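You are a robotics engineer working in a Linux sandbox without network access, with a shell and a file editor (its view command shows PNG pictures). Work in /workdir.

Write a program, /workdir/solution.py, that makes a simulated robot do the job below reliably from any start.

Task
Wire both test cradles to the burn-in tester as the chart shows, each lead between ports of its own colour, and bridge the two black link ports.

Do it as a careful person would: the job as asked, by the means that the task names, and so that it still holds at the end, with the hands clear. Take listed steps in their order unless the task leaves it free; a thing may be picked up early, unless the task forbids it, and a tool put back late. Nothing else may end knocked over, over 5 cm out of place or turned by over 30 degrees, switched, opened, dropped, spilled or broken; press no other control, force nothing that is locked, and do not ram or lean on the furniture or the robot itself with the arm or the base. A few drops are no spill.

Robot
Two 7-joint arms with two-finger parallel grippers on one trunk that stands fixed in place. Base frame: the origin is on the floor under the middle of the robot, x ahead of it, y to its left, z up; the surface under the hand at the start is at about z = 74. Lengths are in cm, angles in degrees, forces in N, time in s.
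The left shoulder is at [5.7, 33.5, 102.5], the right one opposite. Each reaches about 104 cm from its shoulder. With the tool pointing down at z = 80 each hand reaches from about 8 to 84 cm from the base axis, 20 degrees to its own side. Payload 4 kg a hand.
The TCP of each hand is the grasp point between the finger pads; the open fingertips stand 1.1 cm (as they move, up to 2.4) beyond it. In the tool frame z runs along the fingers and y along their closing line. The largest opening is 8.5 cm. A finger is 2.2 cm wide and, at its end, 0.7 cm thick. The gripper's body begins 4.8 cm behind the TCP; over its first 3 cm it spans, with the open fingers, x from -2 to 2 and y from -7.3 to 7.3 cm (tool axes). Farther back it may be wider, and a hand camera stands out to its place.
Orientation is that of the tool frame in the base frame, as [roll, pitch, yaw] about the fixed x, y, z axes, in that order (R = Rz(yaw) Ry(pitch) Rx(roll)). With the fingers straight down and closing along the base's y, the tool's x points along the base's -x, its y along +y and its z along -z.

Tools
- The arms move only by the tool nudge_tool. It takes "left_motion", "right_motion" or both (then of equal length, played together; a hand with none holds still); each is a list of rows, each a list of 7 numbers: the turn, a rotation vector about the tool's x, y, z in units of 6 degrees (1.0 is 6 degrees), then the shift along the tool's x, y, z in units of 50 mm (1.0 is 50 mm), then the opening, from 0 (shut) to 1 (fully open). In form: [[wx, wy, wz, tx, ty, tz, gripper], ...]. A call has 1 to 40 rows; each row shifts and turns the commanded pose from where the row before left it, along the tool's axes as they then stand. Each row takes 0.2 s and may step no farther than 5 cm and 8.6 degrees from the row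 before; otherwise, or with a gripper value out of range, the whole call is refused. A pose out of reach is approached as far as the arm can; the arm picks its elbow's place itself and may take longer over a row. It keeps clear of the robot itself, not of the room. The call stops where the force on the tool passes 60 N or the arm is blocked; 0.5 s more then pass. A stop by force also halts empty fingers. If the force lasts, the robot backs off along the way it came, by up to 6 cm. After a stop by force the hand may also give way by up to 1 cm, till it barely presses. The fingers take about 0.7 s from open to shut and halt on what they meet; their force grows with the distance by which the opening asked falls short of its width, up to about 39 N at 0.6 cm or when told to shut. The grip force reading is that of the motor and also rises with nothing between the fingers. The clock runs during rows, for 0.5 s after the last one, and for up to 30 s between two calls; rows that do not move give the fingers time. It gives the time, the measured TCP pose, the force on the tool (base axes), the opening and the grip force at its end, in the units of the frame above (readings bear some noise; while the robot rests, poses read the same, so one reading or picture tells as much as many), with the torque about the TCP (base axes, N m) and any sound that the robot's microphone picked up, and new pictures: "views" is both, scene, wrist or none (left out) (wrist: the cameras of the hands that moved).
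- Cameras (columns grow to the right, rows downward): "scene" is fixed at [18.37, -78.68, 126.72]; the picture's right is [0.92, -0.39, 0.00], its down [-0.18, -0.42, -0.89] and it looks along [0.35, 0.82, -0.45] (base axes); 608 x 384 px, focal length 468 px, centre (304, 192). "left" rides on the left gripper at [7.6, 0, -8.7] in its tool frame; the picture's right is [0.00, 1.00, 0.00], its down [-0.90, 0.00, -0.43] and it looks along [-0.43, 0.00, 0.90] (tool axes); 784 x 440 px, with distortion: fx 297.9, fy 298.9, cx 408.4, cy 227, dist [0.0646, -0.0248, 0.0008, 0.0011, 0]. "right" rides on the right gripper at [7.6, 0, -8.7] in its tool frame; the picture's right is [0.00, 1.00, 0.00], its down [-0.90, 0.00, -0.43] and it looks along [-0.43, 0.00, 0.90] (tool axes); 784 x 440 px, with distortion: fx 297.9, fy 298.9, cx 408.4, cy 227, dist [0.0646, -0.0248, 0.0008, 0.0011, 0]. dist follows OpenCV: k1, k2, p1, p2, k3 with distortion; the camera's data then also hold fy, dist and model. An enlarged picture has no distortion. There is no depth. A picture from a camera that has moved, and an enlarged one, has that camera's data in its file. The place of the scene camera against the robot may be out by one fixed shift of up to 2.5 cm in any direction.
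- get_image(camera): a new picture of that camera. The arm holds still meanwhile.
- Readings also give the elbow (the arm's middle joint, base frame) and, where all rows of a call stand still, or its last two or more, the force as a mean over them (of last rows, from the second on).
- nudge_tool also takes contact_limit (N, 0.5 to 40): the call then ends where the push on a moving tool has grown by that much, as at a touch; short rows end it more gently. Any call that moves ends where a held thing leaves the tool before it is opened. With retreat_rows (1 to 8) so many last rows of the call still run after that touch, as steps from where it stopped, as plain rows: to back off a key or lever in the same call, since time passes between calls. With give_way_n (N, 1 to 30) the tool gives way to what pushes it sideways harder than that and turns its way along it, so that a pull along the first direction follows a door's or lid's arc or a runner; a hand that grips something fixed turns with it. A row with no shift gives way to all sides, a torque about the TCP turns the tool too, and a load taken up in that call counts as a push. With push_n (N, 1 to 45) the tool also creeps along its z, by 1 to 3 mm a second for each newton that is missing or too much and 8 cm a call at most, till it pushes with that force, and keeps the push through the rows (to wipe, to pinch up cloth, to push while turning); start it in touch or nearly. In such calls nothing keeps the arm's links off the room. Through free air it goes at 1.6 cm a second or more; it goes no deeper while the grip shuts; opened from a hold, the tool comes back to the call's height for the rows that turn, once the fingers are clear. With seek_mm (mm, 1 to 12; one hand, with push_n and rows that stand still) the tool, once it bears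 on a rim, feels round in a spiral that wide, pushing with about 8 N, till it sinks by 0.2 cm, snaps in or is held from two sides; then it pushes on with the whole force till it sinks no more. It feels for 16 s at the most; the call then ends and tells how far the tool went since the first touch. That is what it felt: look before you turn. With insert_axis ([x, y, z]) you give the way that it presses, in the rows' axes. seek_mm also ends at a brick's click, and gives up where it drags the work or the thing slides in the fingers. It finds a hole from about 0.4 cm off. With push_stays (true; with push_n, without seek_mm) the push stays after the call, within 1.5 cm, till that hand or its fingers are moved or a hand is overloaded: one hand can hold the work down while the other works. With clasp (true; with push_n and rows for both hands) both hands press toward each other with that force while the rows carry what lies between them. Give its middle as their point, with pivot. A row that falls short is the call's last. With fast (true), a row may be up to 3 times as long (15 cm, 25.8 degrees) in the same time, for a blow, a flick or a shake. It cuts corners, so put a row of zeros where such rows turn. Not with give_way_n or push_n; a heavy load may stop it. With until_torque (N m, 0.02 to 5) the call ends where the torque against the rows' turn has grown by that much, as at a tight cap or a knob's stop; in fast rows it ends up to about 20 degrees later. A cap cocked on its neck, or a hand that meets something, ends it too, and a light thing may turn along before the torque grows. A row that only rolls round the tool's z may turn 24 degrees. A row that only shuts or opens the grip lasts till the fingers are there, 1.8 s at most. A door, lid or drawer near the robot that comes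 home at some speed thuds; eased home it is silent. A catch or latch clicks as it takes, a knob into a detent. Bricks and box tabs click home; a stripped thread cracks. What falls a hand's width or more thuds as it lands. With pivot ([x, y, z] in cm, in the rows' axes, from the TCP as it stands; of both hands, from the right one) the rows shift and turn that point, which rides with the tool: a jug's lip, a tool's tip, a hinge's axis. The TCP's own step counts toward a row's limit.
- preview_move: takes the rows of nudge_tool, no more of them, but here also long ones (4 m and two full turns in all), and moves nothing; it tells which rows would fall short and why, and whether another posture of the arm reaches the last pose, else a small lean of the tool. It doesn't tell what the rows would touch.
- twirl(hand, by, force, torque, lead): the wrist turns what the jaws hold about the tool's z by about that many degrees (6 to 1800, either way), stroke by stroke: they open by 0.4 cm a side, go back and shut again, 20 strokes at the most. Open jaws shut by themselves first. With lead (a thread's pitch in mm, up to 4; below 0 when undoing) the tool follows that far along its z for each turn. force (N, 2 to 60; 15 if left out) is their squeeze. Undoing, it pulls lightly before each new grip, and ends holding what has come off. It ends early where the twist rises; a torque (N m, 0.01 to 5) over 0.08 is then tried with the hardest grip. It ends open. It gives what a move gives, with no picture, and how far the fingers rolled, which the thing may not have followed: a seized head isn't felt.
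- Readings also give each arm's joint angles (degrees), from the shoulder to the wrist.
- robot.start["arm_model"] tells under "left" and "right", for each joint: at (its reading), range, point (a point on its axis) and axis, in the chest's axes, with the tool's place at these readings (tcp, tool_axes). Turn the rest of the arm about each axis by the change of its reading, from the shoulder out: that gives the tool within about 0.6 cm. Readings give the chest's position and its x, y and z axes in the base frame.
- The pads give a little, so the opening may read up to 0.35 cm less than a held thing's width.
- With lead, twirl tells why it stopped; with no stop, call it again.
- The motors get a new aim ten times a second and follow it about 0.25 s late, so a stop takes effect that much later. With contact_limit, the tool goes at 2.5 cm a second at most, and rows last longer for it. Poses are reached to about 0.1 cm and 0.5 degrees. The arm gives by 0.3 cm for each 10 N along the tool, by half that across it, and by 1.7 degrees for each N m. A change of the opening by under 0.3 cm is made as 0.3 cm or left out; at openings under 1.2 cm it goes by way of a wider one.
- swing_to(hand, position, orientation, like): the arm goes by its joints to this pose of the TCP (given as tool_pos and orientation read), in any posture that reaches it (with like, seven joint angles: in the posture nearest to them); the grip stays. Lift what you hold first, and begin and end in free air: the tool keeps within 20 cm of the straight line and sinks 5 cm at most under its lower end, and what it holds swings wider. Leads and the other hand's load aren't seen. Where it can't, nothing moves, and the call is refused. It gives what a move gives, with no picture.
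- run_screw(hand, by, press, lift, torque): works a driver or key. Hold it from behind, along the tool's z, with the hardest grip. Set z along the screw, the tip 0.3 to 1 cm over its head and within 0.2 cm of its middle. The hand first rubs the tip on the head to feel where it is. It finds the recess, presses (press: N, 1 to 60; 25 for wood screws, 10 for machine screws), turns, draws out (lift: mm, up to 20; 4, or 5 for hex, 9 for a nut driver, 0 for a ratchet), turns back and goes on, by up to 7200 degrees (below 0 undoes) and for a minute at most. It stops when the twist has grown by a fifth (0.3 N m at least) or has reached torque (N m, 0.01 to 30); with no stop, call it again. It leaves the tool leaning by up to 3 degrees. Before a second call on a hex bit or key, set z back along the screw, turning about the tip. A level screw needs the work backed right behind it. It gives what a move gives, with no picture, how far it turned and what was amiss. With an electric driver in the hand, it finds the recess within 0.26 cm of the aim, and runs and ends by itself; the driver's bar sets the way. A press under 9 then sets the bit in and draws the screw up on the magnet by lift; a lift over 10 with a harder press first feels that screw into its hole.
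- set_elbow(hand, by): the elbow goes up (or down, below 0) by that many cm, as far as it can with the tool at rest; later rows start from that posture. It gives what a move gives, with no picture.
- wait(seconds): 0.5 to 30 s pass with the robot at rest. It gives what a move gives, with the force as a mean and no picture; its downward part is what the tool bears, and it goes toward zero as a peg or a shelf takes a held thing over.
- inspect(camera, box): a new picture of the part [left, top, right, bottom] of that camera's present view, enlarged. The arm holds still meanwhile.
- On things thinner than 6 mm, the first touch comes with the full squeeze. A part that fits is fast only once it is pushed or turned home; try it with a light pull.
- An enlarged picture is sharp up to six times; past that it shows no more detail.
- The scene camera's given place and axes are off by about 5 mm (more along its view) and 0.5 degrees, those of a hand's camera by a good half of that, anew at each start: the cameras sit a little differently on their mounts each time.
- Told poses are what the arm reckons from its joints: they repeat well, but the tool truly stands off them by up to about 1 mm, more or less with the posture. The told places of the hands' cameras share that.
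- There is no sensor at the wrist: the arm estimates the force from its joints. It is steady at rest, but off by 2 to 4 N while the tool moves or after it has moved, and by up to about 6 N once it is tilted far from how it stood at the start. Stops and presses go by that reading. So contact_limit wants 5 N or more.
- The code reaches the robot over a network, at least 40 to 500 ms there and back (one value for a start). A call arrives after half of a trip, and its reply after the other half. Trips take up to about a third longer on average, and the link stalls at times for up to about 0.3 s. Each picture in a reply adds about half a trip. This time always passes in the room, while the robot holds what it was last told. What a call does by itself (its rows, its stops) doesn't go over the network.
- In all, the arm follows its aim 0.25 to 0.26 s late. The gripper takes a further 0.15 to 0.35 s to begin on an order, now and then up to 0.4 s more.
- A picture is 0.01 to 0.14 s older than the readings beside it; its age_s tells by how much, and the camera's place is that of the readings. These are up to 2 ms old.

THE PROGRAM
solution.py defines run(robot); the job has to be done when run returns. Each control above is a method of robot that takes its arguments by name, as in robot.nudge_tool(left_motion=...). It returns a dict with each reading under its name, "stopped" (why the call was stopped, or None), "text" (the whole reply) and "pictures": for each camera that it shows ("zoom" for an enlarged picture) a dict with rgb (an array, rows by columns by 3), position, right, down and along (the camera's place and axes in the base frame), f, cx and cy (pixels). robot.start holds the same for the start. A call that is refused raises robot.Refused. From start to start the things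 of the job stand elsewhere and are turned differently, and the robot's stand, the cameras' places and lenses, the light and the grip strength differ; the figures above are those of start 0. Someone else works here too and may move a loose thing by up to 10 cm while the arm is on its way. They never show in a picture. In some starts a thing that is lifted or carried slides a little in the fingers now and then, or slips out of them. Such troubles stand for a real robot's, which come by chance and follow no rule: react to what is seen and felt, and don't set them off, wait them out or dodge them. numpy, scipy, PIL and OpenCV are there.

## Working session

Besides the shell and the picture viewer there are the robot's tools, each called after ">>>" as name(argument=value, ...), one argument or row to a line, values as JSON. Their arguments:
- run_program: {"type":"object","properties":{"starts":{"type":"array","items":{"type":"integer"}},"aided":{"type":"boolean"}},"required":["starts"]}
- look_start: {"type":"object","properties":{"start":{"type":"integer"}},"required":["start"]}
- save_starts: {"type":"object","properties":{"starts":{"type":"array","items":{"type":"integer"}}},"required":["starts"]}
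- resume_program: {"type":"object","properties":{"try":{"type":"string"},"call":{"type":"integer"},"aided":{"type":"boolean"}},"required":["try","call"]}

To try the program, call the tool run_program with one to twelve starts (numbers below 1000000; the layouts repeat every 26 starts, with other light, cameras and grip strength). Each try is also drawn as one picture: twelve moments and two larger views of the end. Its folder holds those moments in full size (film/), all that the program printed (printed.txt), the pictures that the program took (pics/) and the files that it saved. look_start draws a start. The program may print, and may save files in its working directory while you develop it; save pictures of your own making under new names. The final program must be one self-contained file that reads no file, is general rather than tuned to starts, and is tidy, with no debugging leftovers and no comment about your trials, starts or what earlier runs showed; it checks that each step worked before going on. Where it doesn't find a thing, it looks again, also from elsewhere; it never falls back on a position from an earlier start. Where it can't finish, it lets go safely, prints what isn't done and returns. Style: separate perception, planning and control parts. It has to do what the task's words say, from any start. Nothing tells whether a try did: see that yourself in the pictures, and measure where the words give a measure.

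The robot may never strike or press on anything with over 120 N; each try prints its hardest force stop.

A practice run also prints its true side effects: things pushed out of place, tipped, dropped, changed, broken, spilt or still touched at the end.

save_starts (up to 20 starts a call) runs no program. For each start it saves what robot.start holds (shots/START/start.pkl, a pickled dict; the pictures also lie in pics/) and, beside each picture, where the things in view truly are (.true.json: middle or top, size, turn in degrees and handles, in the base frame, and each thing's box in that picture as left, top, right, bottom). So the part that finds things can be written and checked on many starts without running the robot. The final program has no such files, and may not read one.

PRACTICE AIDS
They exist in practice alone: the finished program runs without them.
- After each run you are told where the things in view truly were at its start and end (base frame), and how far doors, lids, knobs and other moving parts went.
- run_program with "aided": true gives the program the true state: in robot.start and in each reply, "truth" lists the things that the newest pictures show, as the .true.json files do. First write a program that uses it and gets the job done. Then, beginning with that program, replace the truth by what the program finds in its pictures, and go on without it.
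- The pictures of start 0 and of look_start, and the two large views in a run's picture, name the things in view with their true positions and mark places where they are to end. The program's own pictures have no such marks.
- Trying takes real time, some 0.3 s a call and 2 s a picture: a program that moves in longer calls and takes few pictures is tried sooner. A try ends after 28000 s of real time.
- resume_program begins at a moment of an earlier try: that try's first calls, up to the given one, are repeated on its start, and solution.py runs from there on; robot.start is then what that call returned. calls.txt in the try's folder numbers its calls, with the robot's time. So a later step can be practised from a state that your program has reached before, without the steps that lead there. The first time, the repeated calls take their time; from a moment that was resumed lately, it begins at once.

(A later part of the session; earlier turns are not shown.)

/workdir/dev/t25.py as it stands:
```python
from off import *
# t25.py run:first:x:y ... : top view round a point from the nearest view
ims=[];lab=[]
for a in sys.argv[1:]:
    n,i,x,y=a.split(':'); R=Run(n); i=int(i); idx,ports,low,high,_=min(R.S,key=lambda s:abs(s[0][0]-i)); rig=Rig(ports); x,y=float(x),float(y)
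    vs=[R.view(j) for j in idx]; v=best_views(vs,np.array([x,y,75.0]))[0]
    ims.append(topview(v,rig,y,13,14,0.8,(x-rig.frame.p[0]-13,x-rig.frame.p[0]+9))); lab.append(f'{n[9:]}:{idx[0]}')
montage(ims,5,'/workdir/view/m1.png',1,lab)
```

>>> run_program(
  starts=[248,212,188,189,192,172,178,179,206,220,169,213],
)

```text
start 248: the program ran to its end; ended at 3255 s after 1681 calls; force stops 0; side effects: none; picture: runs/037_start248/film.png
truly, at the start (base frame, cm): red test lead middle [46.4, 32.7, 74.3]; red test plug middle [58.1, 34.5, 74.6], turned -91.0 degrees; red test plug middle [57.2, 30.5, 74.6], turned -91.0 degrees; blue test lead middle [45.7, 13.9, 74.4]; blue test plug middle [57.0, 17.9, 74.7], turned -79.0 degrees; blue test plug middle [56.8, 13.7, 74.7], turned -81.0 degrees; green test lead middle [49.6, 41.2, 74.3]; green test plug middle [61.4, 42.6, 74.6], turned -93.0 degrees; green test plug middle [60.4, 38.6, 74.6], turned -93.0 degrees; yellow test lead middle [53.0, 27.1, 74.3]; yellow test plug middle [64.7, 30.1, 74.6], turned -91.0 degrees; yellow test plug middle [63.8, 26.1, 74.6], turned -91.0 degrees; red test lead middle [43.5, -12.5, 74.3]; red test plug middle [55.4, -12.5, 74.6], turned -99.0 degrees; red test plug middle [54.0, -16.3, 74.6], turned -99.0 degrees; blue test lead middle [44.5, 3.9, 74.3]
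truly, at the end (base frame, cm): red test lead middle [57.7, 30.5, 76.7]; red test plug middle [68.3, 38.5, 78.2], turned -90.0 degrees; blue test lead middle [59.4, 23.9, 76.8]; blue test plug middle [68.3, 35.5, 78.2], turned -90.0 degrees; blue test plug middle [68.3, 20.0, 78.2], turned -90.0 degrees; green test lead middle [57.9, 23.8, 76.6]; green test plug middle [68.3, 32.5, 78.2], turned -90.0 degrees; green test plug middle [68.3, 17.0, 78.2], turned -90.0 degrees; yellow test lead middle [57.8, 21.3, 76.1]; yellow test plug middle [68.3, 29.5, 78.2], turned -90.0 degrees; yellow test plug middle [68.2, 14.0, 78.2], turned -90.0 degrees; red test lead middle [58.0, -6.2, 76.3]; red test plug middle [68.3, 3.0, 78.2], turned -89.0 degrees; red test plug middle [68.3, -12.5, 78.2], turned -90.0 degrees; blue test lead middle [57.8, -7.4, 76.2]; blue test plug middle [68.3, 0.0, 78.2], turned -90.0 degrees
Looking again for the black plug: the fingers did not shut on the plug alone.
All nine leads are plugged in.

start 212: the program ran to its end; ended at 1948 s after 920 calls; force stops 0; side effects: none; picture: runs/037_start212/film.png
truly, at the start (base frame, cm): red test lead middle [44.6, 26.4, 74.3]; red test plug middle [56.3, 28.7, 74.6], turned -88.0 degrees; red test plug middle [55.6, 24.6, 74.6], turned -88.0 degrees; blue test lead middle [39.4, 13.4, 74.3]; blue test plug middle [51.3, 13.2, 74.6], turned -100.0 degrees; blue test plug middle [49.8, 9.5, 74.6], turned -99.0 degrees; green test lead middle [46.6, 37.8, 74.3]; green test plug middle [58.3, 36.1, 74.6], turned -108.0 degrees; green test plug middle [56.4, 32.5, 74.6], turned -108.0 degrees; yellow test lead middle [48.3, 16.3, 74.3]; yellow test plug middle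 [58.8, 18.2, 74.6], turned -70.0 degrees; yellow test plug middle [59.5, 14.2, 74.6], turned -70.0 degrees; red test lead middle [40.2, -19.1, 74.3]; red test plug middle [52.0, -18.1, 74.6], turned -95.0 degrees; red test plug middle [50.9, -22.0, 74.6], turned -95.0 degrees; blue test lead middle [43.3, -5.7, 74.3]
truly, at the end (base frame, cm): red test lead middle [52.8, 25.6, 76.2]; red test plug middle [63.3, 33.5, 78.2], turned -89.0 degrees; red test plug middle [63.3, 18.0, 78.2], turned -90.0 degrees; blue test lead middle [53.4, 21.9, 76.8]; blue test plug middle [63.3, 15.0, 78.2], turned -126.0 degrees; blue test plug middle [63.3, 30.4, 78.2], turned -89.0 degrees; green test lead middle [52.7, 19.9, 76.7]; green test plug middle [63.3, 27.5, 78.2], turned -90.0 degrees; green test plug middle [63.3, 12.0, 78.2], turned -90.0 degrees; yellow test lead middle [53.2, 18.4, 76.6]; yellow test plug middle [63.3, 24.5, 78.2], turned -90.0 degrees; yellow test plug middle [63.3, 9.0, 78.2], turned -90.0 degrees; red test lead middle [53.1, -11.4, 76.7]; red test plug middle [63.3, -2.0, 78.2], turned -89.0 degrees; red test plug middle [63.2, -17.5, 78.2], turned -90.0 degrees; blue test lead middle [54.1, -10.1, 76.4]
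All nine leads are plugged in.

start 188: the program ran to its end; ended at 2187 s after 907 calls; force stops 0; side effects: none; picture: runs/037_start188/film.png
truly, at the start (base frame, cm): red test lead middle [39.9, 29.6, 74.3]; red test plug middle [51.7, 28.3, 74.6], turned -106.0 degrees; red test plug middle [49.8, 24.6, 74.6], turned -106.0 degrees; blue test lead middle [38.6, 13.0, 74.3]; blue test plug middle [50.5, 13.8, 74.6], turned -95.0 degrees; blue test plug middle [49.3, 9.9, 74.6], turned -95.0 degrees; green test lead middle [45.1, 36.2, 74.3]; green test plug middle [56.9, 37.9, 74.6], turned -91.0 degrees; green test plug middle [56.0, 34.0, 74.6], turned -91.0 degrees; yellow test lead middle [46.1, 22.1, 74.3]; yellow test plug middle [58.1, 22.5, 74.6], turned -102.0 degrees; yellow test plug middle [56.5, 18.8, 74.6], turned -102.0 degrees; red test lead middle [45.8, -20.7, 74.3]; red test plug middle [57.4, -18.1, 74.6], turned -85.0 degrees; red test plug middle [56.9, -22.2, 74.6], turned -88.0 degrees; blue test lead middle [44.7, -3.2, 74.3]
truly, at the end (base frame, cm): red test lead middle [52.8, 25.6, 76.3]; red test plug middle [63.3, 33.5, 78.2], turned -90.0 degrees; red test plug middle [63.3, 18.0, 78.2], turned -90.0 degrees; blue test lead middle [53.0, 23.6, 76.4]; blue test plug middle [63.3, 30.5, 78.2], turned -90.0 degrees; blue test plug middle [63.3, 15.0, 78.2], turned -90.0 degrees; green test lead middle [52.7, 19.6, 76.5]; green test plug middle [63.3, 27.5, 78.2], turned -90.0 degrees; green test plug middle [63.3, 12.0, 78.2], turned -90.0 degrees; yellow test lead middle [52.8, 16.8, 76.2]; yellow test plug middle [63.4, 24.5, 78.2], turned -90.0 degrees; yellow test plug middle [63.3, 9.0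, 78.2], turned -91.0 degrees; red test lead middle [52.9, -10.9, 76.3]; red test plug middle [63.3, -2.0, 78.2], turned -90.0 degrees; red test plug middle [63.3, -17.5, 78.2], turned -90.0 degrees; blue test lead middle [52.8, -12.3, 76.4]
All nine leads are plugged in.

start 189: the program ran to its end; ended at 1804 s after 827 calls; force stops 0; side effects: none; picture: runs/037_start189/film.png
truly, at the start (base frame, cm): red test lead middle [49.7, 31.5, 74.3]; red test plug middle [61.2, 34.4, 74.6], turned -86.0 degrees; red test plug middle [60.7, 30.3, 74.6], turned -86.0 degrees; blue test lead middle [43.6, 15.4, 74.3]; blue test plug middle [55.2, 18.0, 74.6], turned -87.0 degrees; blue test plug middle [54.6, 14.0, 74.6], turned -87.0 degrees; green test lead middle [39.6, 38.2, 74.3]; green test plug middle [51.0, 41.8, 74.6], turned -82.0 degrees; green test plug middle [50.7, 37.7, 74.6], turned -82.0 degrees; yellow test lead middle [42.1, 26.5, 74.3]; yellow test plug middle [53.9, 25.6, 74.6], turned -103.0 degrees; yellow test plug middle [52.2, 21.9, 74.6], turned -103.0 degrees; red test lead middle [44.5, -16.5, 74.3]; red test plug middle [55.8, -13.3, 74.6], turned -82.0 degrees; red test plug middle [55.5, -15.8, 74.6], turned -79.0 degrees; blue test lead middle [42.8, 2.4, 74.3]
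truly, at the end (base frame, cm): red test lead middle [57.8, 29.9, 76.4]; red test plug middle [68.3, 38.5, 78.2], turned -90.0 degrees; red test plug middle [68.3, 23.0, 78.2], turned -90.0 degrees; blue test lead middle [57.7, 27.6, 76.4]; blue test plug middle [68.3, 35.5, 78.2], turned -90.0 degrees; blue test plug middle [68.3, 20.0, 78.2], turned -90.0 degrees; green test lead middle [57.7, 24.6, 76.5]; green test plug middle [68.3, 32.5, 78.2], turned -90.0 degrees; green test plug middle [68.3, 17.0, 78.2], turned -90.0 degrees; yellow test lead middle [57.9, 22.1, 76.2]; yellow test plug middle [68.3, 29.5, 78.2], turned -90.0 degrees; yellow test plug middle [68.3, 14.0, 78.2], turned -91.0 degrees; red test lead middle [58.0, -5.8, 76.4]; red test plug middle [68.3, 3.0, 78.2], turned -89.0 degrees; red test plug middle [68.3, -12.5, 78.2], turned -90.0 degrees; blue test lead middle [57.8, -7.7, 76.3]
Looking again for the yellow plug: the plug is not where it was.
Looking again for the yellow plug: the fingers came down on something.
All nine leads are plugged in.

start 192: the program ran to its end; ended at 2185 s after 934 calls; force stops 0; side effects: none; picture: runs/037_start192/film.png
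truly, at the start (base frame, cm): red test lead middle [39.7, 19.9, 74.4]; red test plug middle [51.0, 19.3, 74.6], turned -106.0 degrees; red test plug middle [50.4, 15.4, 74.6], turned -103.0 degrees; blue test lead middle [39.1, 2.6, 74.3]; blue test plug middle [50.9, 3.0, 74.6], turned -98.0 degrees; blue test plug middle [49.6, -0.9, 74.6], turned -98.0 degrees; green test lead middle [44.9, 25.2, 74.4]; green test plug middle [57.0, 28.2, 74.6], turned -84.0 degrees; green test plug middle [55.3, 24.2, 74.6], turned -82.0 degrees; yellow test lead middle [49.1, 5.5, 74.3]; yellow test plug middle [58.4, 5.2, 74.6], turned -71.0 degrees; yellow test plug middle [59.0, 1.2, 74.6], turned -71.0 degrees; red test lead middle [42.3, -28.8, 74.3]; red test plug middle [54.1, -27.3, 74.6], turned -92.0 degrees; red test plug middle [53.2, -31.3, 74.6], turned -92.0 degrees; blue test lead middle [38.2, -11.7, 74.3]
truly, at the end (base frame, cm): red test lead middle [53.3, 13.7, 76.5]; red test plug middle [63.3, 23.5, 78.2], turned -90.0 degrees; red test plug middle [63.3, 8.0, 78.2], turned -90.0 degrees; blue test lead middle [52.7, 12.6, 76.6]; blue test plug middle [63.3, 20.5, 78.2], turned -90.0 degrees; blue test plug middle [63.3, 5.0, 78.2], turned -90.0 degrees; green test lead middle [53.6, 10.3, 76.6]; green test plug middle [63.3, 17.5, 78.2], turned -90.0 degrees; green test plug middle [63.3, 2.0, 78.2], turned -91.0 degrees; yellow test lead middle [53.9, 8.7, 76.3]; yellow test plug middle [63.3, 14.5, 78.2], turned -90.0 degrees; yellow test plug middle [63.3, -1.0, 78.2], turned -90.0 degrees; red test lead middle [53.0, -20.9, 76.1]; red test plug middle [63.3, -12.0, 78.2], turned -90.0 degrees; red test plug middle [63.3, -27.5, 78.2], turned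 -90.0 degrees; blue test lead middle [52.7, -23.1, 76.5]
Looking again for the yellow plug: the plug has turned in the fingers.
Looking again for the blue plug: the plug is not where it was.
All nine leads are plugged in.

start 172: the program ran to its end; ended at 1785 s after 820 calls; force stops 0; side effects: none; picture: runs/037_start172/film.png
truly, at the start (base frame, cm): red test lead middle [42.9, 21.0, 74.3]; red test plug middle [54.4, 23.9, 74.6], turned -85.0 degrees; red test plug middle [54.0, 19.9, 74.6], turned -85.0 degrees; blue test lead middle [39.0, 6.8, 74.3]; blue test plug middle [50.8, 8.3, 74.6], turned -92.0 degrees; blue test plug middle [49.9, 4.4, 74.6], turned -92.0 degrees; green test lead middle [48.6, 29.3, 74.3]; green test plug middle [60.0, 32.4, 74.6], turned -85.0 degrees; green test plug middle [59.6, 28.3, 74.6], turned -85.0 degrees; yellow test lead middle [43.7, 15.2, 74.3]; yellow test plug middle [55.5, 16.7, 74.6], turned -92.0 degrees; yellow test plug middle [54.5, 12.7, 74.6], turned -92.0 degrees; red test lead middle [47.5, -25.0, 74.3]; red test plug middle [59.2, -22.5, 74.6], turned -88.0 degrees; red test plug middle [58.5, -26.6, 74.6], turned -88.0 degrees; blue test lead middle [43.7, -11.2, 74.3]
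truly, at the end (base frame, cm): red test lead middle [52.8, 20.7, 76.3]; red test plug middle [63.3, 28.5, 78.2], turned -90.0 degrees; red test plug middle [63.3, 13.0, 78.2], turned -90.0 degrees; blue test lead middle [52.9, 18.5, 76.6]; blue test plug middle [63.3, 25.5, 78.2], turned -90.0 degrees; blue test plug middle [63.3, 10.0, 78.2], turned -91.0 degrees; green test lead middle [53.2, 15.5, 76.4]; green test plug middle [63.3, 22.5, 78.2], turned -90.0 degrees; green test plug middle [63.3, 7.0, 78.2], turned -90.0 degrees; yellow test lead middle [52.8, 12.1, 76.2]; yellow test plug middle [63.3, 19.5, 78.2], turned -90.0 degrees; yellow test plug middle [63.3, 4.0, 78.2], turned -91.0 degrees; red test lead middle [59.4, -21.2, 77.9]; red test plug middle [63.3, -7.1, 78.2], turned -88.0 degrees; red test plug middle [63.3, -22.6, 78.2], turned -88.0 degrees; blue test lead middle [56.7, -21.3, 77.2]
All nine leads are plugged in.

start 178: the program ran to its end; ended at 1962 s after 792 calls; force stops 0; side effects: none; picture: runs/037_start178/film.png
truly, at the start (base frame, cm): red test lead middle [48.1, 22.2, 74.3]; red test plug middle [59.9, 23.2, 74.6], turned -95.0 degrees; red test plug middle [58.8, 19.3, 74.6], turned -95.0 degrees; blue test lead middle [40.4, 6.9, 74.3]; blue test plug middle [52.1, 8.9, 74.6], turned -89.0 degrees; blue test plug middle [51.4, 4.9, 74.6], turned -89.0 degrees; green test lead middle [47.6, 30.7, 74.3]; green test plug middle [59.3, 32.8, 74.6], turned -89.0 degrees; green test plug middle [58.5, 28.8, 74.6], turned -89.0 degrees; yellow test lead middle [42.2, 13.9, 74.3]; yellow test plug middle [53.9, 16.0, 74.6], turned -89.0 degrees; yellow test plug middle [53.1, 12.0, 74.6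], turned -89.0 degrees; red test lead middle [42.7, -28.3, 74.3]; red test plug middle [53.2, -22.8, 74.6], turned -73.0 degrees; red test plug middle [53.8, -26.8, 74.7], turned -73.0 degrees; blue test lead middle [44.4, -9.2, 74.3]
truly, at the end (base frame, cm): red test lead middle [52.8, 20.5, 76.3]; red test plug middle [63.3, 28.5, 78.2], turned -90.0 degrees; red test plug middle [63.3, 13.0, 78.2], turned -90.0 degrees; blue test lead middle [52.7, 17.6, 76.4]; blue test plug middle [63.3, 25.5, 78.2], turned -90.0 degrees; blue test plug middle [63.3, 10.0, 78.2], turned -90.0 degrees; green test lead middle [52.7, 14.6, 76.5]; green test plug middle [63.3, 22.5, 78.2], turned -90.0 degrees; green test plug middle [63.3, 7.0, 78.2], turned -90.0 degrees; yellow test lead middle [52.8, 12.3, 76.2]; yellow test plug middle [63.3, 19.5, 78.2], turned -90.0 degrees; yellow test plug middle [63.3, 4.0, 78.2], turned -91.0 degrees; red test lead middle [53.4, -15.7, 76.2]; red test plug middle [63.3, -7.0, 78.2], turned -90.0 degrees; red test plug middle [63.3, -22.5, 78.2], turned -90.0 degrees; blue test lead middle [53.3, -16.5, 76.3]
All nine leads are plugged in.

start 179: the program ran to its end; ended at 1893 s after 777 calls; force stops 0; side effects: none; picture: runs/037_start179/film.png
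truly, at the start (base frame, cm): red test lead middle [38.9, 25.8, 74.2]; red test plug middle [50.4, 28.8, 74.6], turned -85.0 degrees; red test plug middle [50.0, 24.8, 74.6], turned -85.0 degrees; blue test lead middle [48.0, 19.0, 74.3]; blue test plug middle [59.8, 18.2, 74.6], turned -103.0 degrees; blue test plug middle [58.1, 14.5, 74.6], turned -103.0 degrees; green test lead middle [44.3, 39.4, 74.3]; green test plug middle [56.0, 41.3, 74.6], turned -89.0 degrees; green test plug middle [55.2, 37.3, 74.6], turned -95.0 degrees; yellow test lead middle [52.4, 33.7, 74.3]; yellow test plug middle [64.3, 33.0, 74.6], turned -103.0 degrees; yellow test plug middle [62.6, 29.3, 74.6], turned -103.0 degrees; red test lead middle [49.5, -13.3, 74.3]; red test plug middle [61.3, -12.5, 74.6], turned -93.0 degrees; red test plug middle [60.3, -16.0, 74.6], turned -97.0 degrees; blue test lead middle [48.0, 0.8, 74.3]
truly, at the end (base frame, cm): red test lead middle [58.2, 29.1, 76.3]; red test plug middle [68.3, 38.5, 78.2], turned -90.0 degrees; red test plug middle [68.3, 23.0, 78.2], turned -90.0 degrees; blue test lead middle [57.8, 27.0, 76.7]; blue test plug middle [68.3, 35.5, 78.2], turned -91.0 degrees; blue test plug middle [68.3, 20.0, 78.2], turned -90.0 degrees; green test lead middle [57.7, 25.2, 76.6]; green test plug middle [68.3, 32.5, 78.2], turned -90.0 degrees; green test plug middle [68.3, 17.0, 78.2], turned -90.0 degrees; yellow test lead middle [58.6, 23.8, 76.5]; yellow test plug middle [68.3, 29.5, 78.2], turned -90.0 degrees; yellow test plug middle [68.3, 14.0, 78.2], turned -91.0 degrees; red test lead middle [58.0, -6.3, 76.3]; red test plug middle [68.3, 3.0, 78.2], turned -90.0 degrees; red test plug middle [68.3, -12.5, 78.2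], turned -90.0 degrees; blue test lead middle [57.9, -7.2, 76.4]
All nine leads are plugged in.

start 206: the program ran to its end; ended at 1966 s after 878 calls; force stops 0; side effects: none; picture: runs/037_start206/film.png
truly, at the start (base frame, cm): red test lead middle [41.3, 34.3, 74.3]; red test plug middle [53.1, 33.4, 74.6], turned -104.0 degrees; red test plug middle [51.4, 29.7, 74.6], turned -104.0 degrees; blue test lead middle [47.7, 17.5, 74.5]; blue test plug middle [59.8, 17.7, 74.7], turned -101.0 degrees; blue test plug middle [57.5, 12.0, 74.7], turned -107.0 degrees; green test lead middle [53.4, 38.7, 74.3]; green test plug middle [64.6, 42.7, 74.6], turned -80.0 degrees; green test plug middle [64.5, 38.6, 74.6], turned -80.0 degrees; yellow test lead middle [50.5, 19.4, 74.3]; yellow test plug middle [59.3, 27.4, 74.6], turned -58.0 degrees; yellow test plug middle [60.8, 23.6, 74.6], turned -57.0 degrees; red test lead middle [45.1, -13.0, 74.4]; red test plug middle [56.3, -13.8, 74.6], turned -104.0 degrees; red test plug middle [56.2, -16.6, 74.6], turned -102.0 degrees; blue test lead middle [46.7, -0.4, 74.3]
truly, at the end (base frame, cm): red test lead middle [57.7, 30.6, 76.4]; red test plug middle [68.3, 38.5, 78.2], turned -90.0 degrees; red test plug middle [68.3, 23.0, 78.2], turned -90.0 degrees; blue test lead middle [57.9, 27.0, 77.5]; blue test plug middle [68.3, 35.5, 78.2], turned 90.0 degrees; blue test plug middle [68.3, 20.0, 78.2], turned -90.0 degrees; green test lead middle [57.7, 24.6, 76.4]; green test plug middle [68.3, 32.5, 78.2], turned -90.0 degrees; green test plug middle [68.3, 17.0, 78.2], turned -90.0 degrees; yellow test lead middle [58.0, 22.5, 76.2]; yellow test plug middle [68.3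, 29.5, 78.2], turned -90.0 degrees; yellow test plug middle [68.3, 14.0, 78.2], turned -90.0 degrees; red test lead middle [57.9, -5.5, 76.3]; red test plug middle [68.3, 3.0, 78.2], turned -90.0 degrees; red test plug middle [68.3, -12.5, 78.2], turned -90.0 degrees; blue test lead middle [57.8, -7.2, 76.5]
Looking again for the black plug: the fingers came down on something.
All nine leads are plugged in.

start 220: the program ran to its end; ended at 1857 s after 890 calls; force stops 0; side effects: none; picture: runs/037_start220/film.png
truly, at the start (base frame, cm): red test lead middle [38.5, 28.0, 74.3]; red test plug middle [50.3, 29.9, 74.6], turned -91.0 degrees; red test plug middle [49.4, 25.7, 74.6], turned -92.0 degrees; blue test lead middle [47.1, 13.6, 74.3]; blue test plug middle [59.0, 12.9, 74.6], turned -103.0 degrees; blue test plug middle [57.3, 9.1, 74.6], turned -103.0 degrees; green test lead middle [47.9, 26.7, 74.4]; green test plug middle [59.5, 29.0, 74.6], turned -87.0 degrees; green test plug middle [58.9, 25.0, 74.6], turned -88.0 degrees; yellow test lead middle [39.0, 16.9, 74.4]; yellow test plug middle [50.1, 21.0, 74.6], turned -79.0 degrees; yellow test plug middle [50.1, 17.0, 74.6], turned -79.0 degrees; red test lead middle [39.5, -19.2, 74.3]; red test plug middle [51.2, -17.2, 74.6], turned -90.0 degrees; red test plug middle [50.5, -21.2, 74.6], turned -90.0 degrees; blue test lead middle [44.3, -2.5, 74.3]
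truly, at the end (base frame, cm): red test lead middle [52.8, 26.1, 76.3]; red test plug middle [63.3, 33.5, 78.2], turned -90.0 degrees; red test plug middle [63.3, 18.0, 78.2], turned -90.0 degrees; blue test lead middle [53.1, 21.0, 76.5]; blue test plug middle [63.3, 30.5, 78.2], turned -89.0 degrees; blue test plug middle [63.3, 15.0, 78.2], turned -90.0 degrees; green test lead middle [52.8, 19.8, 76.3]; green test plug middle [63.3, 27.5, 78.2], turned -90.0 degrees; green test plug middle [63.3, 12.0, 78.2], turned -90.0 degrees; yellow test lead middle [53.1, 18.3, 76.1]; yellow test plug middle [63.3, 24.5, 78.2], turned -90.0 degrees; yellow test plug middle [63.3, 9.0, 78.2], turned -91.0 degrees; red test lead middle [52.9, -10.7, 76.4]; red test plug middle [63.3, -2.0, 78.2], turned -89.0 degrees; red test plug middle [63.3, -17.5, 78.2], turned -90.0 degrees; blue test lead middle [52.8, -12.4, 76.2]
Looking again for the red plug: the plug was held back on the way.
All nine leads are plugged in.

start 169: the program ran to its end; ended at 1884 s after 851 calls; force stops 0; side effects: none; picture: runs/037_start169/film.png
truly, at the start (base frame, cm): red test lead middle [50.9, 32.3, 74.3]; red test plug middle [62.8, 33.3, 74.6], turned -95.0 degrees; red test plug middle [61.7, 29.4, 74.6], turned -95.0 degrees; blue test lead middle [43.0, 16.5, 74.3]; blue test plug middle [54.5, 20.5, 74.6], turned -78.0 degrees; blue test plug middle [54.1, 14.8, 74.6], turned -87.0 degrees; green test lead middle [40.5, 37.5, 74.3]; green test plug middle [51.7, 41.5, 74.6], turned -80.0 degrees; green test plug middle [51.6, 37.4, 74.6], turned -80.0 degrees; yellow test lead middle [52.7, 19.9, 74.3]; yellow test plug middle [64.3, 22.7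, 74.6], turned -87.0 degrees; yellow test plug middle [63.6, 18.7, 74.6], turned -85.0 degrees; red test lead middle [46.1, -14.5, 74.3]; red test plug middle [57.9, -13.6, 74.6], turned -95.0 degrees; red test plug middle [56.8, -17.5, 74.6], turned -95.0 degrees; blue test lead middle [52.4, 0.9, 74.3]
truly, at the end (base frame, cm): red test lead middle [57.8, 30.6, 76.2]; red test plug middle [68.3, 38.5, 78.2], turned -90.0 degrees; red test plug middle [68.3, 23.0, 78.2], turned -90.0 degrees; blue test lead middle [57.9, 26.7, 76.5]; blue test plug middle [68.3, 35.5, 78.2], turned -90.0 degrees; blue test plug middle [68.3, 20.0, 78.2], turned -90.0 degrees; green test lead middle [57.7, 24.6, 76.6]; green test plug middle [68.3, 32.5, 78.2], turned -90.0 degrees; green test plug middle [68.3, 17.0, 78.2], turned -90.0 degrees; yellow test lead middle [58.4, 24.1, 76.4]; yellow test plug middle [68.3, 29.5, 78.2], turned -90.0 degrees; yellow test plug middle [68.3, 14.0, 78.2], turned -91.0 degrees; red test lead middle [58.1, -6.5, 76.5]; red test plug middle [68.3, 3.0, 78.2], turned -89.0 degrees; red test plug middle [68.3, -12.5, 78.2], turned -90.0 degrees; blue test lead middle [57.8, -8.0, 76.2]
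All nine leads are plugged in.

start 213: the program ran to its end; ended at 5696 s after 2587 calls; force stops 3, the hardest at 60 N; side effects: kc foot was pushed out of place; picture: runs/037_start213/film.png
truly, at the start (base frame, cm): red test lead middle [44.4, 29.2, 74.4]; red test plug middle [56.3, 28.6, 74.7], turned -102.0 degrees; red test plug middle [54.7, 24.9, 74.6], turned -102.0 degrees; blue test lead middle [45.7, 12.6, 74.3]; blue test plug middle [57.6, 13.1, 74.6], turned -97.0 degrees; blue test plug middle [56.3, 9.2, 74.6], turned -97.0 degrees; green test lead middle [45.2, 33.6, 74.4]; green test plug middle [56.4, 37.8, 74.6], turned -79.0 degrees; green test plug middle [56.3, 33.7, 74.6], turned -79.0 degrees; yellow test lead middle [43.1, 20.9, 74.3]; yellow test plug middle [55.0, 20.9, 74.6], turned -99.0 degrees; yellow test plug middle [53.5, 17.1, 74.6], turned -99.0 degrees; red test lead middle [40.9, -22.6, 74.3]; red test plug middle [51.9, -18.2, 74.6], turned -78.0 degrees; red test plug middle [52.0, -22.2, 74.6], turned -78.0 degrees; blue test lead middle [44.3, -2.5, 74.4]
truly, at the end (base frame, cm): red test lead middle [55.0, 22.7, 76.8]; red test plug middle [63.3, 18.0, 78.2], turned -90.0 degrees; blue test lead middle [53.6, 20.5, 76.4]; blue test plug middle [63.3, 30.5, 78.2], turned -90.0 degrees; blue test plug middle [63.3, 15.0, 78.2], turned -90.0 degrees; green test lead middle [53.8, 21.6, 77.5]; green test plug middle [63.3, 27.5, 78.2], turned -90.0 degrees; green test plug middle [63.3, 12.0, 78.2], turned -91.0 degrees; yellow test lead middle [52.8, 16.6, 76.2]; yellow test plug middle [63.3, 24.5, 78.2], turned -90.0 degrees; yellow test plug middle [63.3, 9.0, 78.2], turned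 -90.0 degrees; red test lead middle [53.6, -12.3, 76.9]; red test plug middle [63.3, -2.0, 78.2], turned -90.0 degrees; red test plug middle [63.3, -17.5, 78.2], turned -89.0 degrees; blue test lead middle [54.9, -12.2, 76.5]; blue test plug middle [63.2, -20.5, 78.2], turned -90.0 degrees
Looking again for the blue plug: the fingers came down on something.
Looking again for the blue plug: the fingers came down on something.
Looking again for the blue plug: the fingers came down on something.
Looking again for the red plug: something is in the way of the fingers.
Looking again for the black plug: something is in the way of the fingers.
Looking again for the black plug: something is in the way of the fingers.
Looking again for the black plug: something is in the way of the fingers.
Looking again for the black plug: something is in the way of the fingers.
Looking again for the black plug: the fingers did not shut on the plug alone.
Looking again for the black plug: the fingers did not shut on the plug alone.
Looking again for the black plug: the fingers did not shut on the plug alone.
Looking again for the black plug: the fingers did not shut on the plug alone.
Looking again for the black plug: the plug is not where it was.
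Looking again for the black plug: the plug was held back on the way.
Looking again for the black plug: the plug is not where it was.
Looking again for the black plug: the plug is not where it was.
Looking again for the black plug: the plug is not where it was.
Looking again for the black plug: the plug is not where it was.
Looking again for the black plug: the plug is not where it was.
Looking again for the black plug: the plug is not where it was.
Looking again for the black plug: the plug is not where it was.
Looking again for the black plug: the plug is not where it was.
Looking again for the black plug: the plug is not where it was.
Looking again for the black plug: the plug is not where it was.
Looking again for the black plug: the plug is not where it was.
Looking again for the black plug: the plug is not where it was.
Looking again for the black plug: the plug is not where it was.
Looking again for the black plug: the plug is not where it was.
Not wired: black from tester to tester
```

```bash
cd /workdir/dev; python sum.py 037 | grep -vE "^  [0-9]+ [a-z]{3}\(\S+ g\S+( e\S+)?( r[0-9]+)? (SEEK\S+|NOTE rock 20 \S+ True)$" | cut -c1-200; for d in ../runs/037*; do echo -n "${d: -3}:$(grep -c "snap" $d/log.txt)-$(grep -c "pop" $d/log.txt) "; done
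```

```text
== 037_start169 L13 31 steps 13 slides t 1884.2 wall 98764 1839 All nine leads are plugged in.
  78 blu(57,27|51)>1 g1.2 e[0.7,-1.8] rq1.0(0.76,0.33)
  206 yel(67,-6|-34)>(58,-6) g0.4 NOTE taut False 2.81 [0.5, 1.1, -0.1]
  212 yel(67,-5|-28)>13 g2.5 NOTE LEAN 12 NOTE shallow NOTE rock 20 -0.04 True
== 037_start172 L16 29 steps 11 slides t 1785.1 wall 98761 1831 All nine leads are plugged in.
  197 yel(53,-19|3)>17 g2.0 e[-1.0,1.6] SEEK-0.59 NOTE rock 20 -0.04 False NOTE rock 24 -0.14 True
== 037_start178 L22 28 steps 10 slides t 1961.9 wall 98789 1833 All nine leads are plugged in.
  96 yel(54,16|51)>3 g1.4 e[0.1,1.1] s103q0.47(0.55,-0.49,-3.82) NOTE shallow NOTE rock 20 -0.61 True
== 037_start179 L23 27 steps 9 slides t 1893.1 wall 98751 1721 All nine leads are plugged in.
  42 red(51,29|19)>0 g0.5 s49q0.7(0.33,0.08,0.08) SEEK-0.91
  60 yel(67,33|15)>3 g3.0 NOTE LEAN -12 NOTE shallow NOTE rock 20 -0.07 True
== 037_start188 L6 34 steps 16 slides t 2187.2 wall 98788 2138 All nine leads are plugged in.
  236 yel(61,-10|26)>13 g1.6 NOTE LEAN -12
== 037_start189 L7 30 steps 10 slides t 1804.0 wall 98793 1829 All nine leads are plugged in.
  54 blu(56,16|-47)>5 g0.8 e[0.8,0.8] rq0.95(0.28,-0.41)
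  78 yel(54,26|-16)>3 g3.7 e[-5.3,-1.3] rq0.26(-0.51,-0.17) FAILED the plug is not where it was
  85 yel(54,26|49)>3 g2.1 e[1.9,2.2] FAILED the fingers came down on something
  98 yel(55,27|51)>3 g1.2 e[-0.4,1.1] s105q0.47(-0.39,0.34,7.49) s106q0.62(0.67,-0.45,-12.75)
== 037_start192 L10 34 steps 14 slides t 2185.3 wall 98783 2075 All nine leads are plugged in.
  114 red(58,17|20)>0 g2.9 e[-1.4,3.9] rq0.69(0.45,0.17) s121q0.62(0.93,0.34,3.65) SEEK-0.69 NOTE rock 20 -0.04 False NOTE rock 24 -0.14 True
  188 yel(62,-14|42)>13 g3.0 NOTE LEAN -12 s195q0.52(0.16,-0.44,-12.43) s196q0.52(-0.16,0.17,-17.49) FAILED the plug has turned in the fingers
  215 blu(48,-16|-14)>15 g0.8 e[-0.3,1.1] rq0.34(-0.51,-0.43) FAILED the plug is not where it was
  270 bla(61,-2|27)>(52,-1) g1.2 TOW NOSTEP 0
== 037_start206 L24 32 steps 13 slides t 1965.7 wall 98792 2004 All nine leads are plugged in.
  248 bla(65,12|8)>8 g2.8 e[-1.1,-0.1] NOTE snag [63.43, 12.28, 80.38] [-1.5, 0.3, 1.6] FAILED the fingers came down on something
== 037_start212 L4 34 steps 15 slides t 1947.5 wall 98747 1923 All nine leads are plugged in.
  90 blu(63,15|0)>1 g0.0 NOTE MOVE from 5 s96q0.62(0.05,-0.13,-6.1) SEEK-0.67 OUT (5, False)
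  133 red(60,33|27)>0 g2.4 NOTE LEAN -12
  198 red(51,-20|-16)>(54,-17) g1.0 e[1.1,-0.3] NOTE taut False 1.03 [-1.9, -3.0, -2.1]
== 037_start213 L5 95 steps 43 slides t 5695.7 wall 98750 6761 Not wired: black from tester to tester
  164 bla(52,-1|55)>(50,-1) g0.2 FORCESTOP NOTE taut False 0.91 [-0.7, 0.5, -0.7]
  200 blu(54,-5|33)>11 g1.8 e[-0.5,-1.0] FAILED the fingers came down on something
  219 bla(51,-4|58)>(49,-3) g0.1 NOTE taut False 1.02 [0.5, 0.8, 0.1]
  261 blu(55,-4|29)>11 g1.2 FAILED the fingers came down on something
  280 blu(54,-1|44)>11 g1.2 FAILED the fingers came down on something
  293 bla(52,-3|63)>(50,-2) g0.1 FORCESTOP NOTE taut False 0.98 [0.8, 0.0, -1.6]
  323 bla(53,-7|50)>(48,-3) g0.0 FORCESTOP NOTE taut False 1.07 [0.2, -0.6, -1.1]
  347 blu(63,-20|0)>11 g0.0 NOTE MOVE from 15 OUT (15, False)
  354 blu(58,-5|1)>15 g4.7 e[2.5,1.6] s361q0.6(0.41,0.14,-0.73) NOTE rock 20 0.07 True
  372 red(59,-26|-57)>14 g4.0 e[-2.4,-4.9] FAILED something is in the way of the fingers
  396 gre(57,-23|-62)>16 g2.4 NOTE LEAN 12 NOTE shallow NOTE rock 20 -0.13 True
  405 bla(59,-21|-59)>(50,-21) g4.2 e[-2.9,0.7] NOTE snag [51.0, -21.67, 88.63] [9.6, -2.3, -10.5]
  411 bla(53,5|88)>8 g2.2 e[1.2,-0.0] NOTE snag [53.95, 4.32, 82.61] [0.0, -0.9, -0.6] NOTE snag [53.97, 4.19, 84.44] [1.0, -0.2, -1.0] NOTE snag [54.04, 4.06, 85.88] [-0.3, 0.6, 0.9] NOTE snag [54.12
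  417 bla(61,-49|95)>(54,-54) g2.5 e[-2.3,-4.9] FAILED something is in the way of the fingers NOSTEP 0
  429 bla(61,-19|-58)>(52,-20) g3.6 e[0.4,1.9] TOW NOTE taut False 6.92 [3.1, -0.1, -0.3] NOSTEP 0
  441 bla(60,-46|-25)>(52,-43) g3.3 e[0.5,2.9] TOW FAILED something is in the way of the fingers
  447 bla(52,3|80)>8 g1.0 e[1.1,-0.2] NOTE snag [53.73, 0.21, 88.08] [0.1, -1.0, -0.7] NOTE snag [53.51, 0.2, 90.48] [0.5, 1.2, 0.8] NOTE snag [53.34, 0.18, 92.84] [-1.5, -0.3, -1.3] FAILED something 
  453 bla(52,4|78)>8 g1.0 e[-1.9,0.4] NOSTEP 0
  468 bla(63,5|0)>9 g0.0 NOTE MOVE from 8 OUT (8, False) NOSTEP 0
  481 bla(63,2|0)>8 g0.0 NOTE MOVE from 9 OUT (9, False) NOSTEP 0 NOSTEP 0
  500 bla(61,-49|93)>(58,-55) g1.1 TOW r12 NOSTEP 0 NOSTEP 0
  518 bla(63,5|0)>9 g0.0 NOTE MOVE from 8 OUT (8, False) NOSTEP 0 NOSTEP 0 NOSTEP 0
  543 bla(72,42|0)>8 g1.6 NOTE LEAN -12 rq0.6(-0.5,-0.16) FAILED the fingers did not shut on the plug alone NOSTEP 0 NOSTEP 0 NOSTEP 0
  568 bla(71,41|0)>8 g1.6 NOTE LEAN -12 FAILED the fingers did not shut on the plug alone NOSTEP 0 NOSTEP 0 NOSTEP 0
  593 bla(63,2|0)>8 g0.0 NOTE MOVE from 9 s599q0.67(0.4,-0.39,-8.08) NOTE rock 20 -0.39 True OUT (9, False) NOSTEP 0 NOSTEP 0 NOSTEP 0
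  618 bla(53,42|1)>9 g0.8 e[-0.0,1.2] FAILED the fingers did not shut on the plug alone NOSTEP 0 NOSTEP 0 NOSTEP 0
  643 bla(63,5|0)>9 g0.0 NOTE MOVE from 8 s649q0.62(0.58,-0.63,-12.85) NOTE rock 20 -0.02 False NOTE rock 24 -0.11 True OUT (8, False) NOSTEP 0 NOSTEP 0 NOSTEP 0
  668 bla(52,41|1)>8 g0.8 e[-0.0,1.2] rq0.51(0.07,0.18) FAILED the fingers did not shut on the plug alone NOSTEP 0 NOSTEP 0 NOSTEP 0 NOSTEP 0
  699 bla(63,2|0)>8 g0.0 NOTE MOVE from 9 OUT (9, False) NOSTEP 0 NOSTEP 0
  718 bla(63,5|0)>9 g0.0 NOTE MOVE from 8 OUT (8, False)
  725 bla(63,2|0)>8 g0.0 NOTE MOVE from 9 OUT (9, False) NOSTEP 0 NOSTEP 0
  744 bla(61,-19|-47)>(53,-16) g3.0 e[1.0,1.7] TOW NOTE taut True 7.69 [11.9, 1.0, 0.2] NOSTEP 0
  756 bla(60,-17|-49)>(54,-23) g3.4 e[0.2,2.9] NOTE taut True 8.29 [8.2, 7.7, 1.2]
  762 bla(54,-24|-62)>9 g2.4 e[-2.6,-1.4] rq0.0(0.0,0.0) FAILED the plug is not where it was
  769 bla(56,-20|-35)>9 g3.8 e[3.1,4.5] rq0.66(0.5,-0.27) FAILED the plug was held back on the way
  776 bla(58,-16|-15)>9 g1.6 e[0.3,1.1] rq0.0(0.0,0.0) FAILED the plug is not where it was
  783 bla(57,-17|-20)>9 g1.3 e[0.4,1.1] rq0.0(0.0,-0.0) FAILED the plug is not where it was
  790 bla(57,-18|-25)>9 g1.9 e[1.2,2.7] rq0.0(0.0,0.0) FAILED the plug is not where it was
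  797 bla(57,-18|-28)>9 g3.5 e[-0.1,4.2] rq0.0(0.0,0.0) FAILED the plug is not where it was
  804 bla(56,-19|-36)>9 g4.0 e[3.2,4.4] rq0.03(0.0,0.15) FAILED the plug is not where it was
  811 bla(56,-19|-38)>9 g4.1 e[0.6,4.1] rq0.07(-0.01,-0.4) FAILED the plug is not where it was
  818 bla(56,-20|-40)>9 g4.8 e[-0.9,-5.4] rq0.0(0.0,0.0) FAILED the plug is not where it was
  825 bla(56,-18|-28)>(52,-25) g2.1 e[0.4,1.9] NOTE taut False 5.48 [1.4, 2.9, -0.1]
  831 bla(54,-22|-54)>9 g2.8 e[0.2,-1.9] rq0.06(0.25,0.16) FAILED the plug is not where it was
  838 bla(55,-20|-36)>(50,-27) g2.9 e[1.9,5.1] NOTE taut False 2.87 [1.4, 2.7, -1.0]
  844 bla(54,-22|-55)>9 g3.1 e[-1.2,-2.7] rq0.27(0.08,0.51) FAILED the plug is not where it was
  851 bla(54,-21|-46)>9 g3.9 e[-1.1,-4.0] rq0.02(-0.0,0.05) FAILED the plug is not where it was NOSTEP 0
  864 bla(54,-20|-45)>9 g3.7 e[-3.8,-3.9] rq0.0(0.0,0.0) FAILED the plug is not where it was
  877 bla(55,-19|-29)>9 g3.5 e[-2.6,-4.8] rq0.0(0.0,0.0) FAILED the plug is not where it was
  884 bla(55,-18|-28)>9 g4.2 e[0.1,-5.5] rq0.0(0.0,0.0) FAILED the plug is not where it was
  891 bla(55,-18|-28)>9 g3.9 e[2.0,3.6] rq0.0(0.0,0.0) FAILED the plug is not where it was
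== 037_start220 L12 33 steps 14 slides t 1857.0 wall 98746 1846 All nine leads are plugged in.
  57 gre(59,29|3)>(55,36) g0.0 NOTE taut False 1.13 [1.2, -1.5, 1.3]
  99 red(50,24|-7)>4 g1.3 e[-1.5,1.2] FAILED the plug was held back on the way
== 037_start248 L14 51 steps 15 slides t 3255.3 wall 98773 4053 All nine leads are plugged in.
  105 red(56,31|0)>4 g3.1 e[-3.6,2.1] rq1.0(0.69,-0.05)
  209 red(55,-12|-7)>10 g1.6 e[0.3,2.9] rq1.0(0.22,-0.56)
  254 bla(68,7|0)>8 g0.0 NOTE MOVE from 9 OUT (9, False)
  261 bla(68,10|0)>9 g0.0 NOTE MOVE from 8 NOTE rock 20 -0.22 True OUT (8, False)
  268 bla(68,7|0)>8 g0.0 r40 NOTE MOVE from 9 OUT (9, False)
  275 bla(68,10|0)>9 g0.0 r27 NOTE MOVE from 8 OUT (8, False)
  282 bla(68,7|0)>8 g0.0 r54 NOTE MOVE from 9 OUT (9, False)
  289 bla(68,10|0)>9 g0.0 r75 NOTE MOVE from 8 OUT (8, False)
  296 bla(68,7|0)>8 g0.0 r45 NOTE MOVE from 9 OUT (9, False)
  303 bla(68,10|0)>9 g0.0 r90 NOTE MOVE from 8 OUT (8, False)
  310 bla(68,7|0)>8 g0.0 r56 NOTE MOVE from 9 OUT (9, False)
  317 bla(68,10|0)>9 g0.0 r70 NOTE MOVE from 8 OUT (8, False)
  324 bla(68,7|0)>8 g0.0 r98 NOTE MOVE from 9 OUT (9, False)
  331 bla(68,10|0)>9 g0.0 r90 NOTE MOVE from 8 OUT (8, False)
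  338 bla(68,7|0)>8 g0.0 r105 NOTE MOVE from 9 OUT (9, False)
  345 bla(68,10|0)>9 g0.0 r101 NOTE MOVE from 8 OUT (8, False)
  352 bla(68,7|0)>8 g0.0 r120 NOTE MOVE from 9 OUT (9, False) NOSTEP 0
  365 bla(68,10|0)>9 g0.0 NOTE MOVE from 8 OUT (8, False)
  372 bla(68,7|0)>8 g0.0 NOTE MOVE from 9 OUT (9, False) NOSTEP 0 NOSTEP 0
  391 bla(69,47|0)>9 g2.2 e[0.4,1.9] rq0.45(-0.58,0.19) FAILED the fingers did not shut on the plug alone NOSTEP 0
  404 bla(68,10|-61)>(61,15) g3.2 e[-0.4,1.9] TOW NOTE snag [54.84, 24.26, 87.05] [4.8, -0.7, -5.8]
  410 bla(66,16|-45)>(57,18) g1.4 TOW NOTE snag [53.08, 24.29, 82.03] [5.9, 0.9, -4.3]
  416 bla(63,19|-50)>9 g5.2 e[-2.7,3.2] rq0.59(0.48,0.25)
169:18-0 172:18-0 178:18-0 179:18-0 188:18-0 189:18-0 192:18-0 206:18-0 212:19-1 213:26-9 220:18-0 248:35-17 
```

```bash
cd /workdir/dev; python t25.py 037_start213:21:50:0 037_start213:152:50:-4 037_start213:164:50:-4 037_start213:200:50:-4 037_start213:261:50:-4 037_start213:323:52:-6 037_start213:347:52:-6 037_start213:363:54:-10 037_start213:405:54:-12 037_start213:417:61:-45 037_start248:21:60:10 037_start248:123:60:10 037_start248:245:60:10 037_start248:254:60:10 037_start248:404:60:12; grep -E "^(STEP)" ../runs/037_start213/log.txt | sed -n 14,50p | sed -E 's/STEP (\w{3})\w* \[(\S+), (\S+), \S+ (\S+) port (\S+) cost (\S+) .* place \[(\S+), (\S+),.*/\1 \2,\3|\4 >\5 c\6 (\7,\8)/' | tr '\n' ';'
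```

```text
yel 56.35,-9.48|-6 >None c-2.69 (53.87,-9.21);yel 54.62,-9.3|-9 >13 c0.0 (52.65,-9.0);yel 58.03,-15.75|-22 >17 c-14.0 (56.18,-15.0);blu 54.69,-5.86|-6 >15 c0.0 (52.7,-5.64);bla 53.8,-1.25|45 >None c-14.28 (51.38,-0.59);bla 52.47,-1.26|55 >None c-14.18 (49.97,-1.05);blu 55.22,-0.45|43 >None c-10.79 (53.46,-6.18);bla 52.15,-3.99|56 >None c-13.91 (50.38,-0.4);blu 53.84,-2.74|39 >None c-12.37 (51.73,-8.36);bla 51.37,-7.04|54 >None c-13.59 (46.49,-3.54);bla 51.46,-6.62|53 >None c-13.66 (49.91,-2.93);blu 53.72,-4.87|33 >11 c-12.18 (53.18,-5.94);bla 51.11,-4.85|55 >None c-14.03 (47.81,-2.58);blu 53.15,-3.79|39 >None c-11.18 (54.64,-3.57);bla 51.47,-3.95|58 >None c-14.08 (49.36,-2.61);blu 54.23,-3.35|38 >None c-10.99 (54.59,-5.83);blu 54.55,-4.43|36 >None c-11.01 (56.04,-4.29);bla 52.86,-4.45|52 >None c-13.76 (49.69,-2.01);blu 54.14,-4.29|36 >None c-12.46 (51.68,-9.77);blu 55.07,-7.76|27 >None c-11.04 (55.76,-9.09);bla 52.53,-8.13|46 >None c-13.31 (50.88,-2.36);blu 54.82,-4.33|29 >11 c-12.75 (53.07,-5.29);bla 51.83,-4.63|54 >None c-13.52 (52.26,-0.65);bla 52.17,-2.35|57 >None c-14.06 (48.17,-2.14);blu 53.88,-1.38|44 >11 c-12.75 (52.45,-2.78);blu 54.01,-1.17|48 >None c-11.27 (55.12,-2.17);bla 51.85,-2.75|63 >None c-14.23 (49.61,-1.63);blu 54.62,-1.52|47 >None c-10.79 (53.28,-7.36);blu 53.95,-5.95|42 >None c-11.21 (55.37,-6.43);blu 55.14,-6.08|35 >None c-10.89 (56.5,-6.7);bla 52.68,-7.35|50 >None c-13.42 (48.09,-3.47);bla 53.41,-6.6|45 >None c-13.46 (51.82,-0.82);blu 56.11,-4.63|24 >None c-10.8 (55.85,-7.12);bla 53.07,-5.76|44 >None c-13.78 (50.28,-2.89);blu 63.01,-20.5|0 >11 c-4.0 (54.51,-20.5);blu 57.81,-4.51|1 >15 c-9.31 (60.31,-2.86);red 51.54,-18.19|13 >10 c0.33 (50.94,-20.1);
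```

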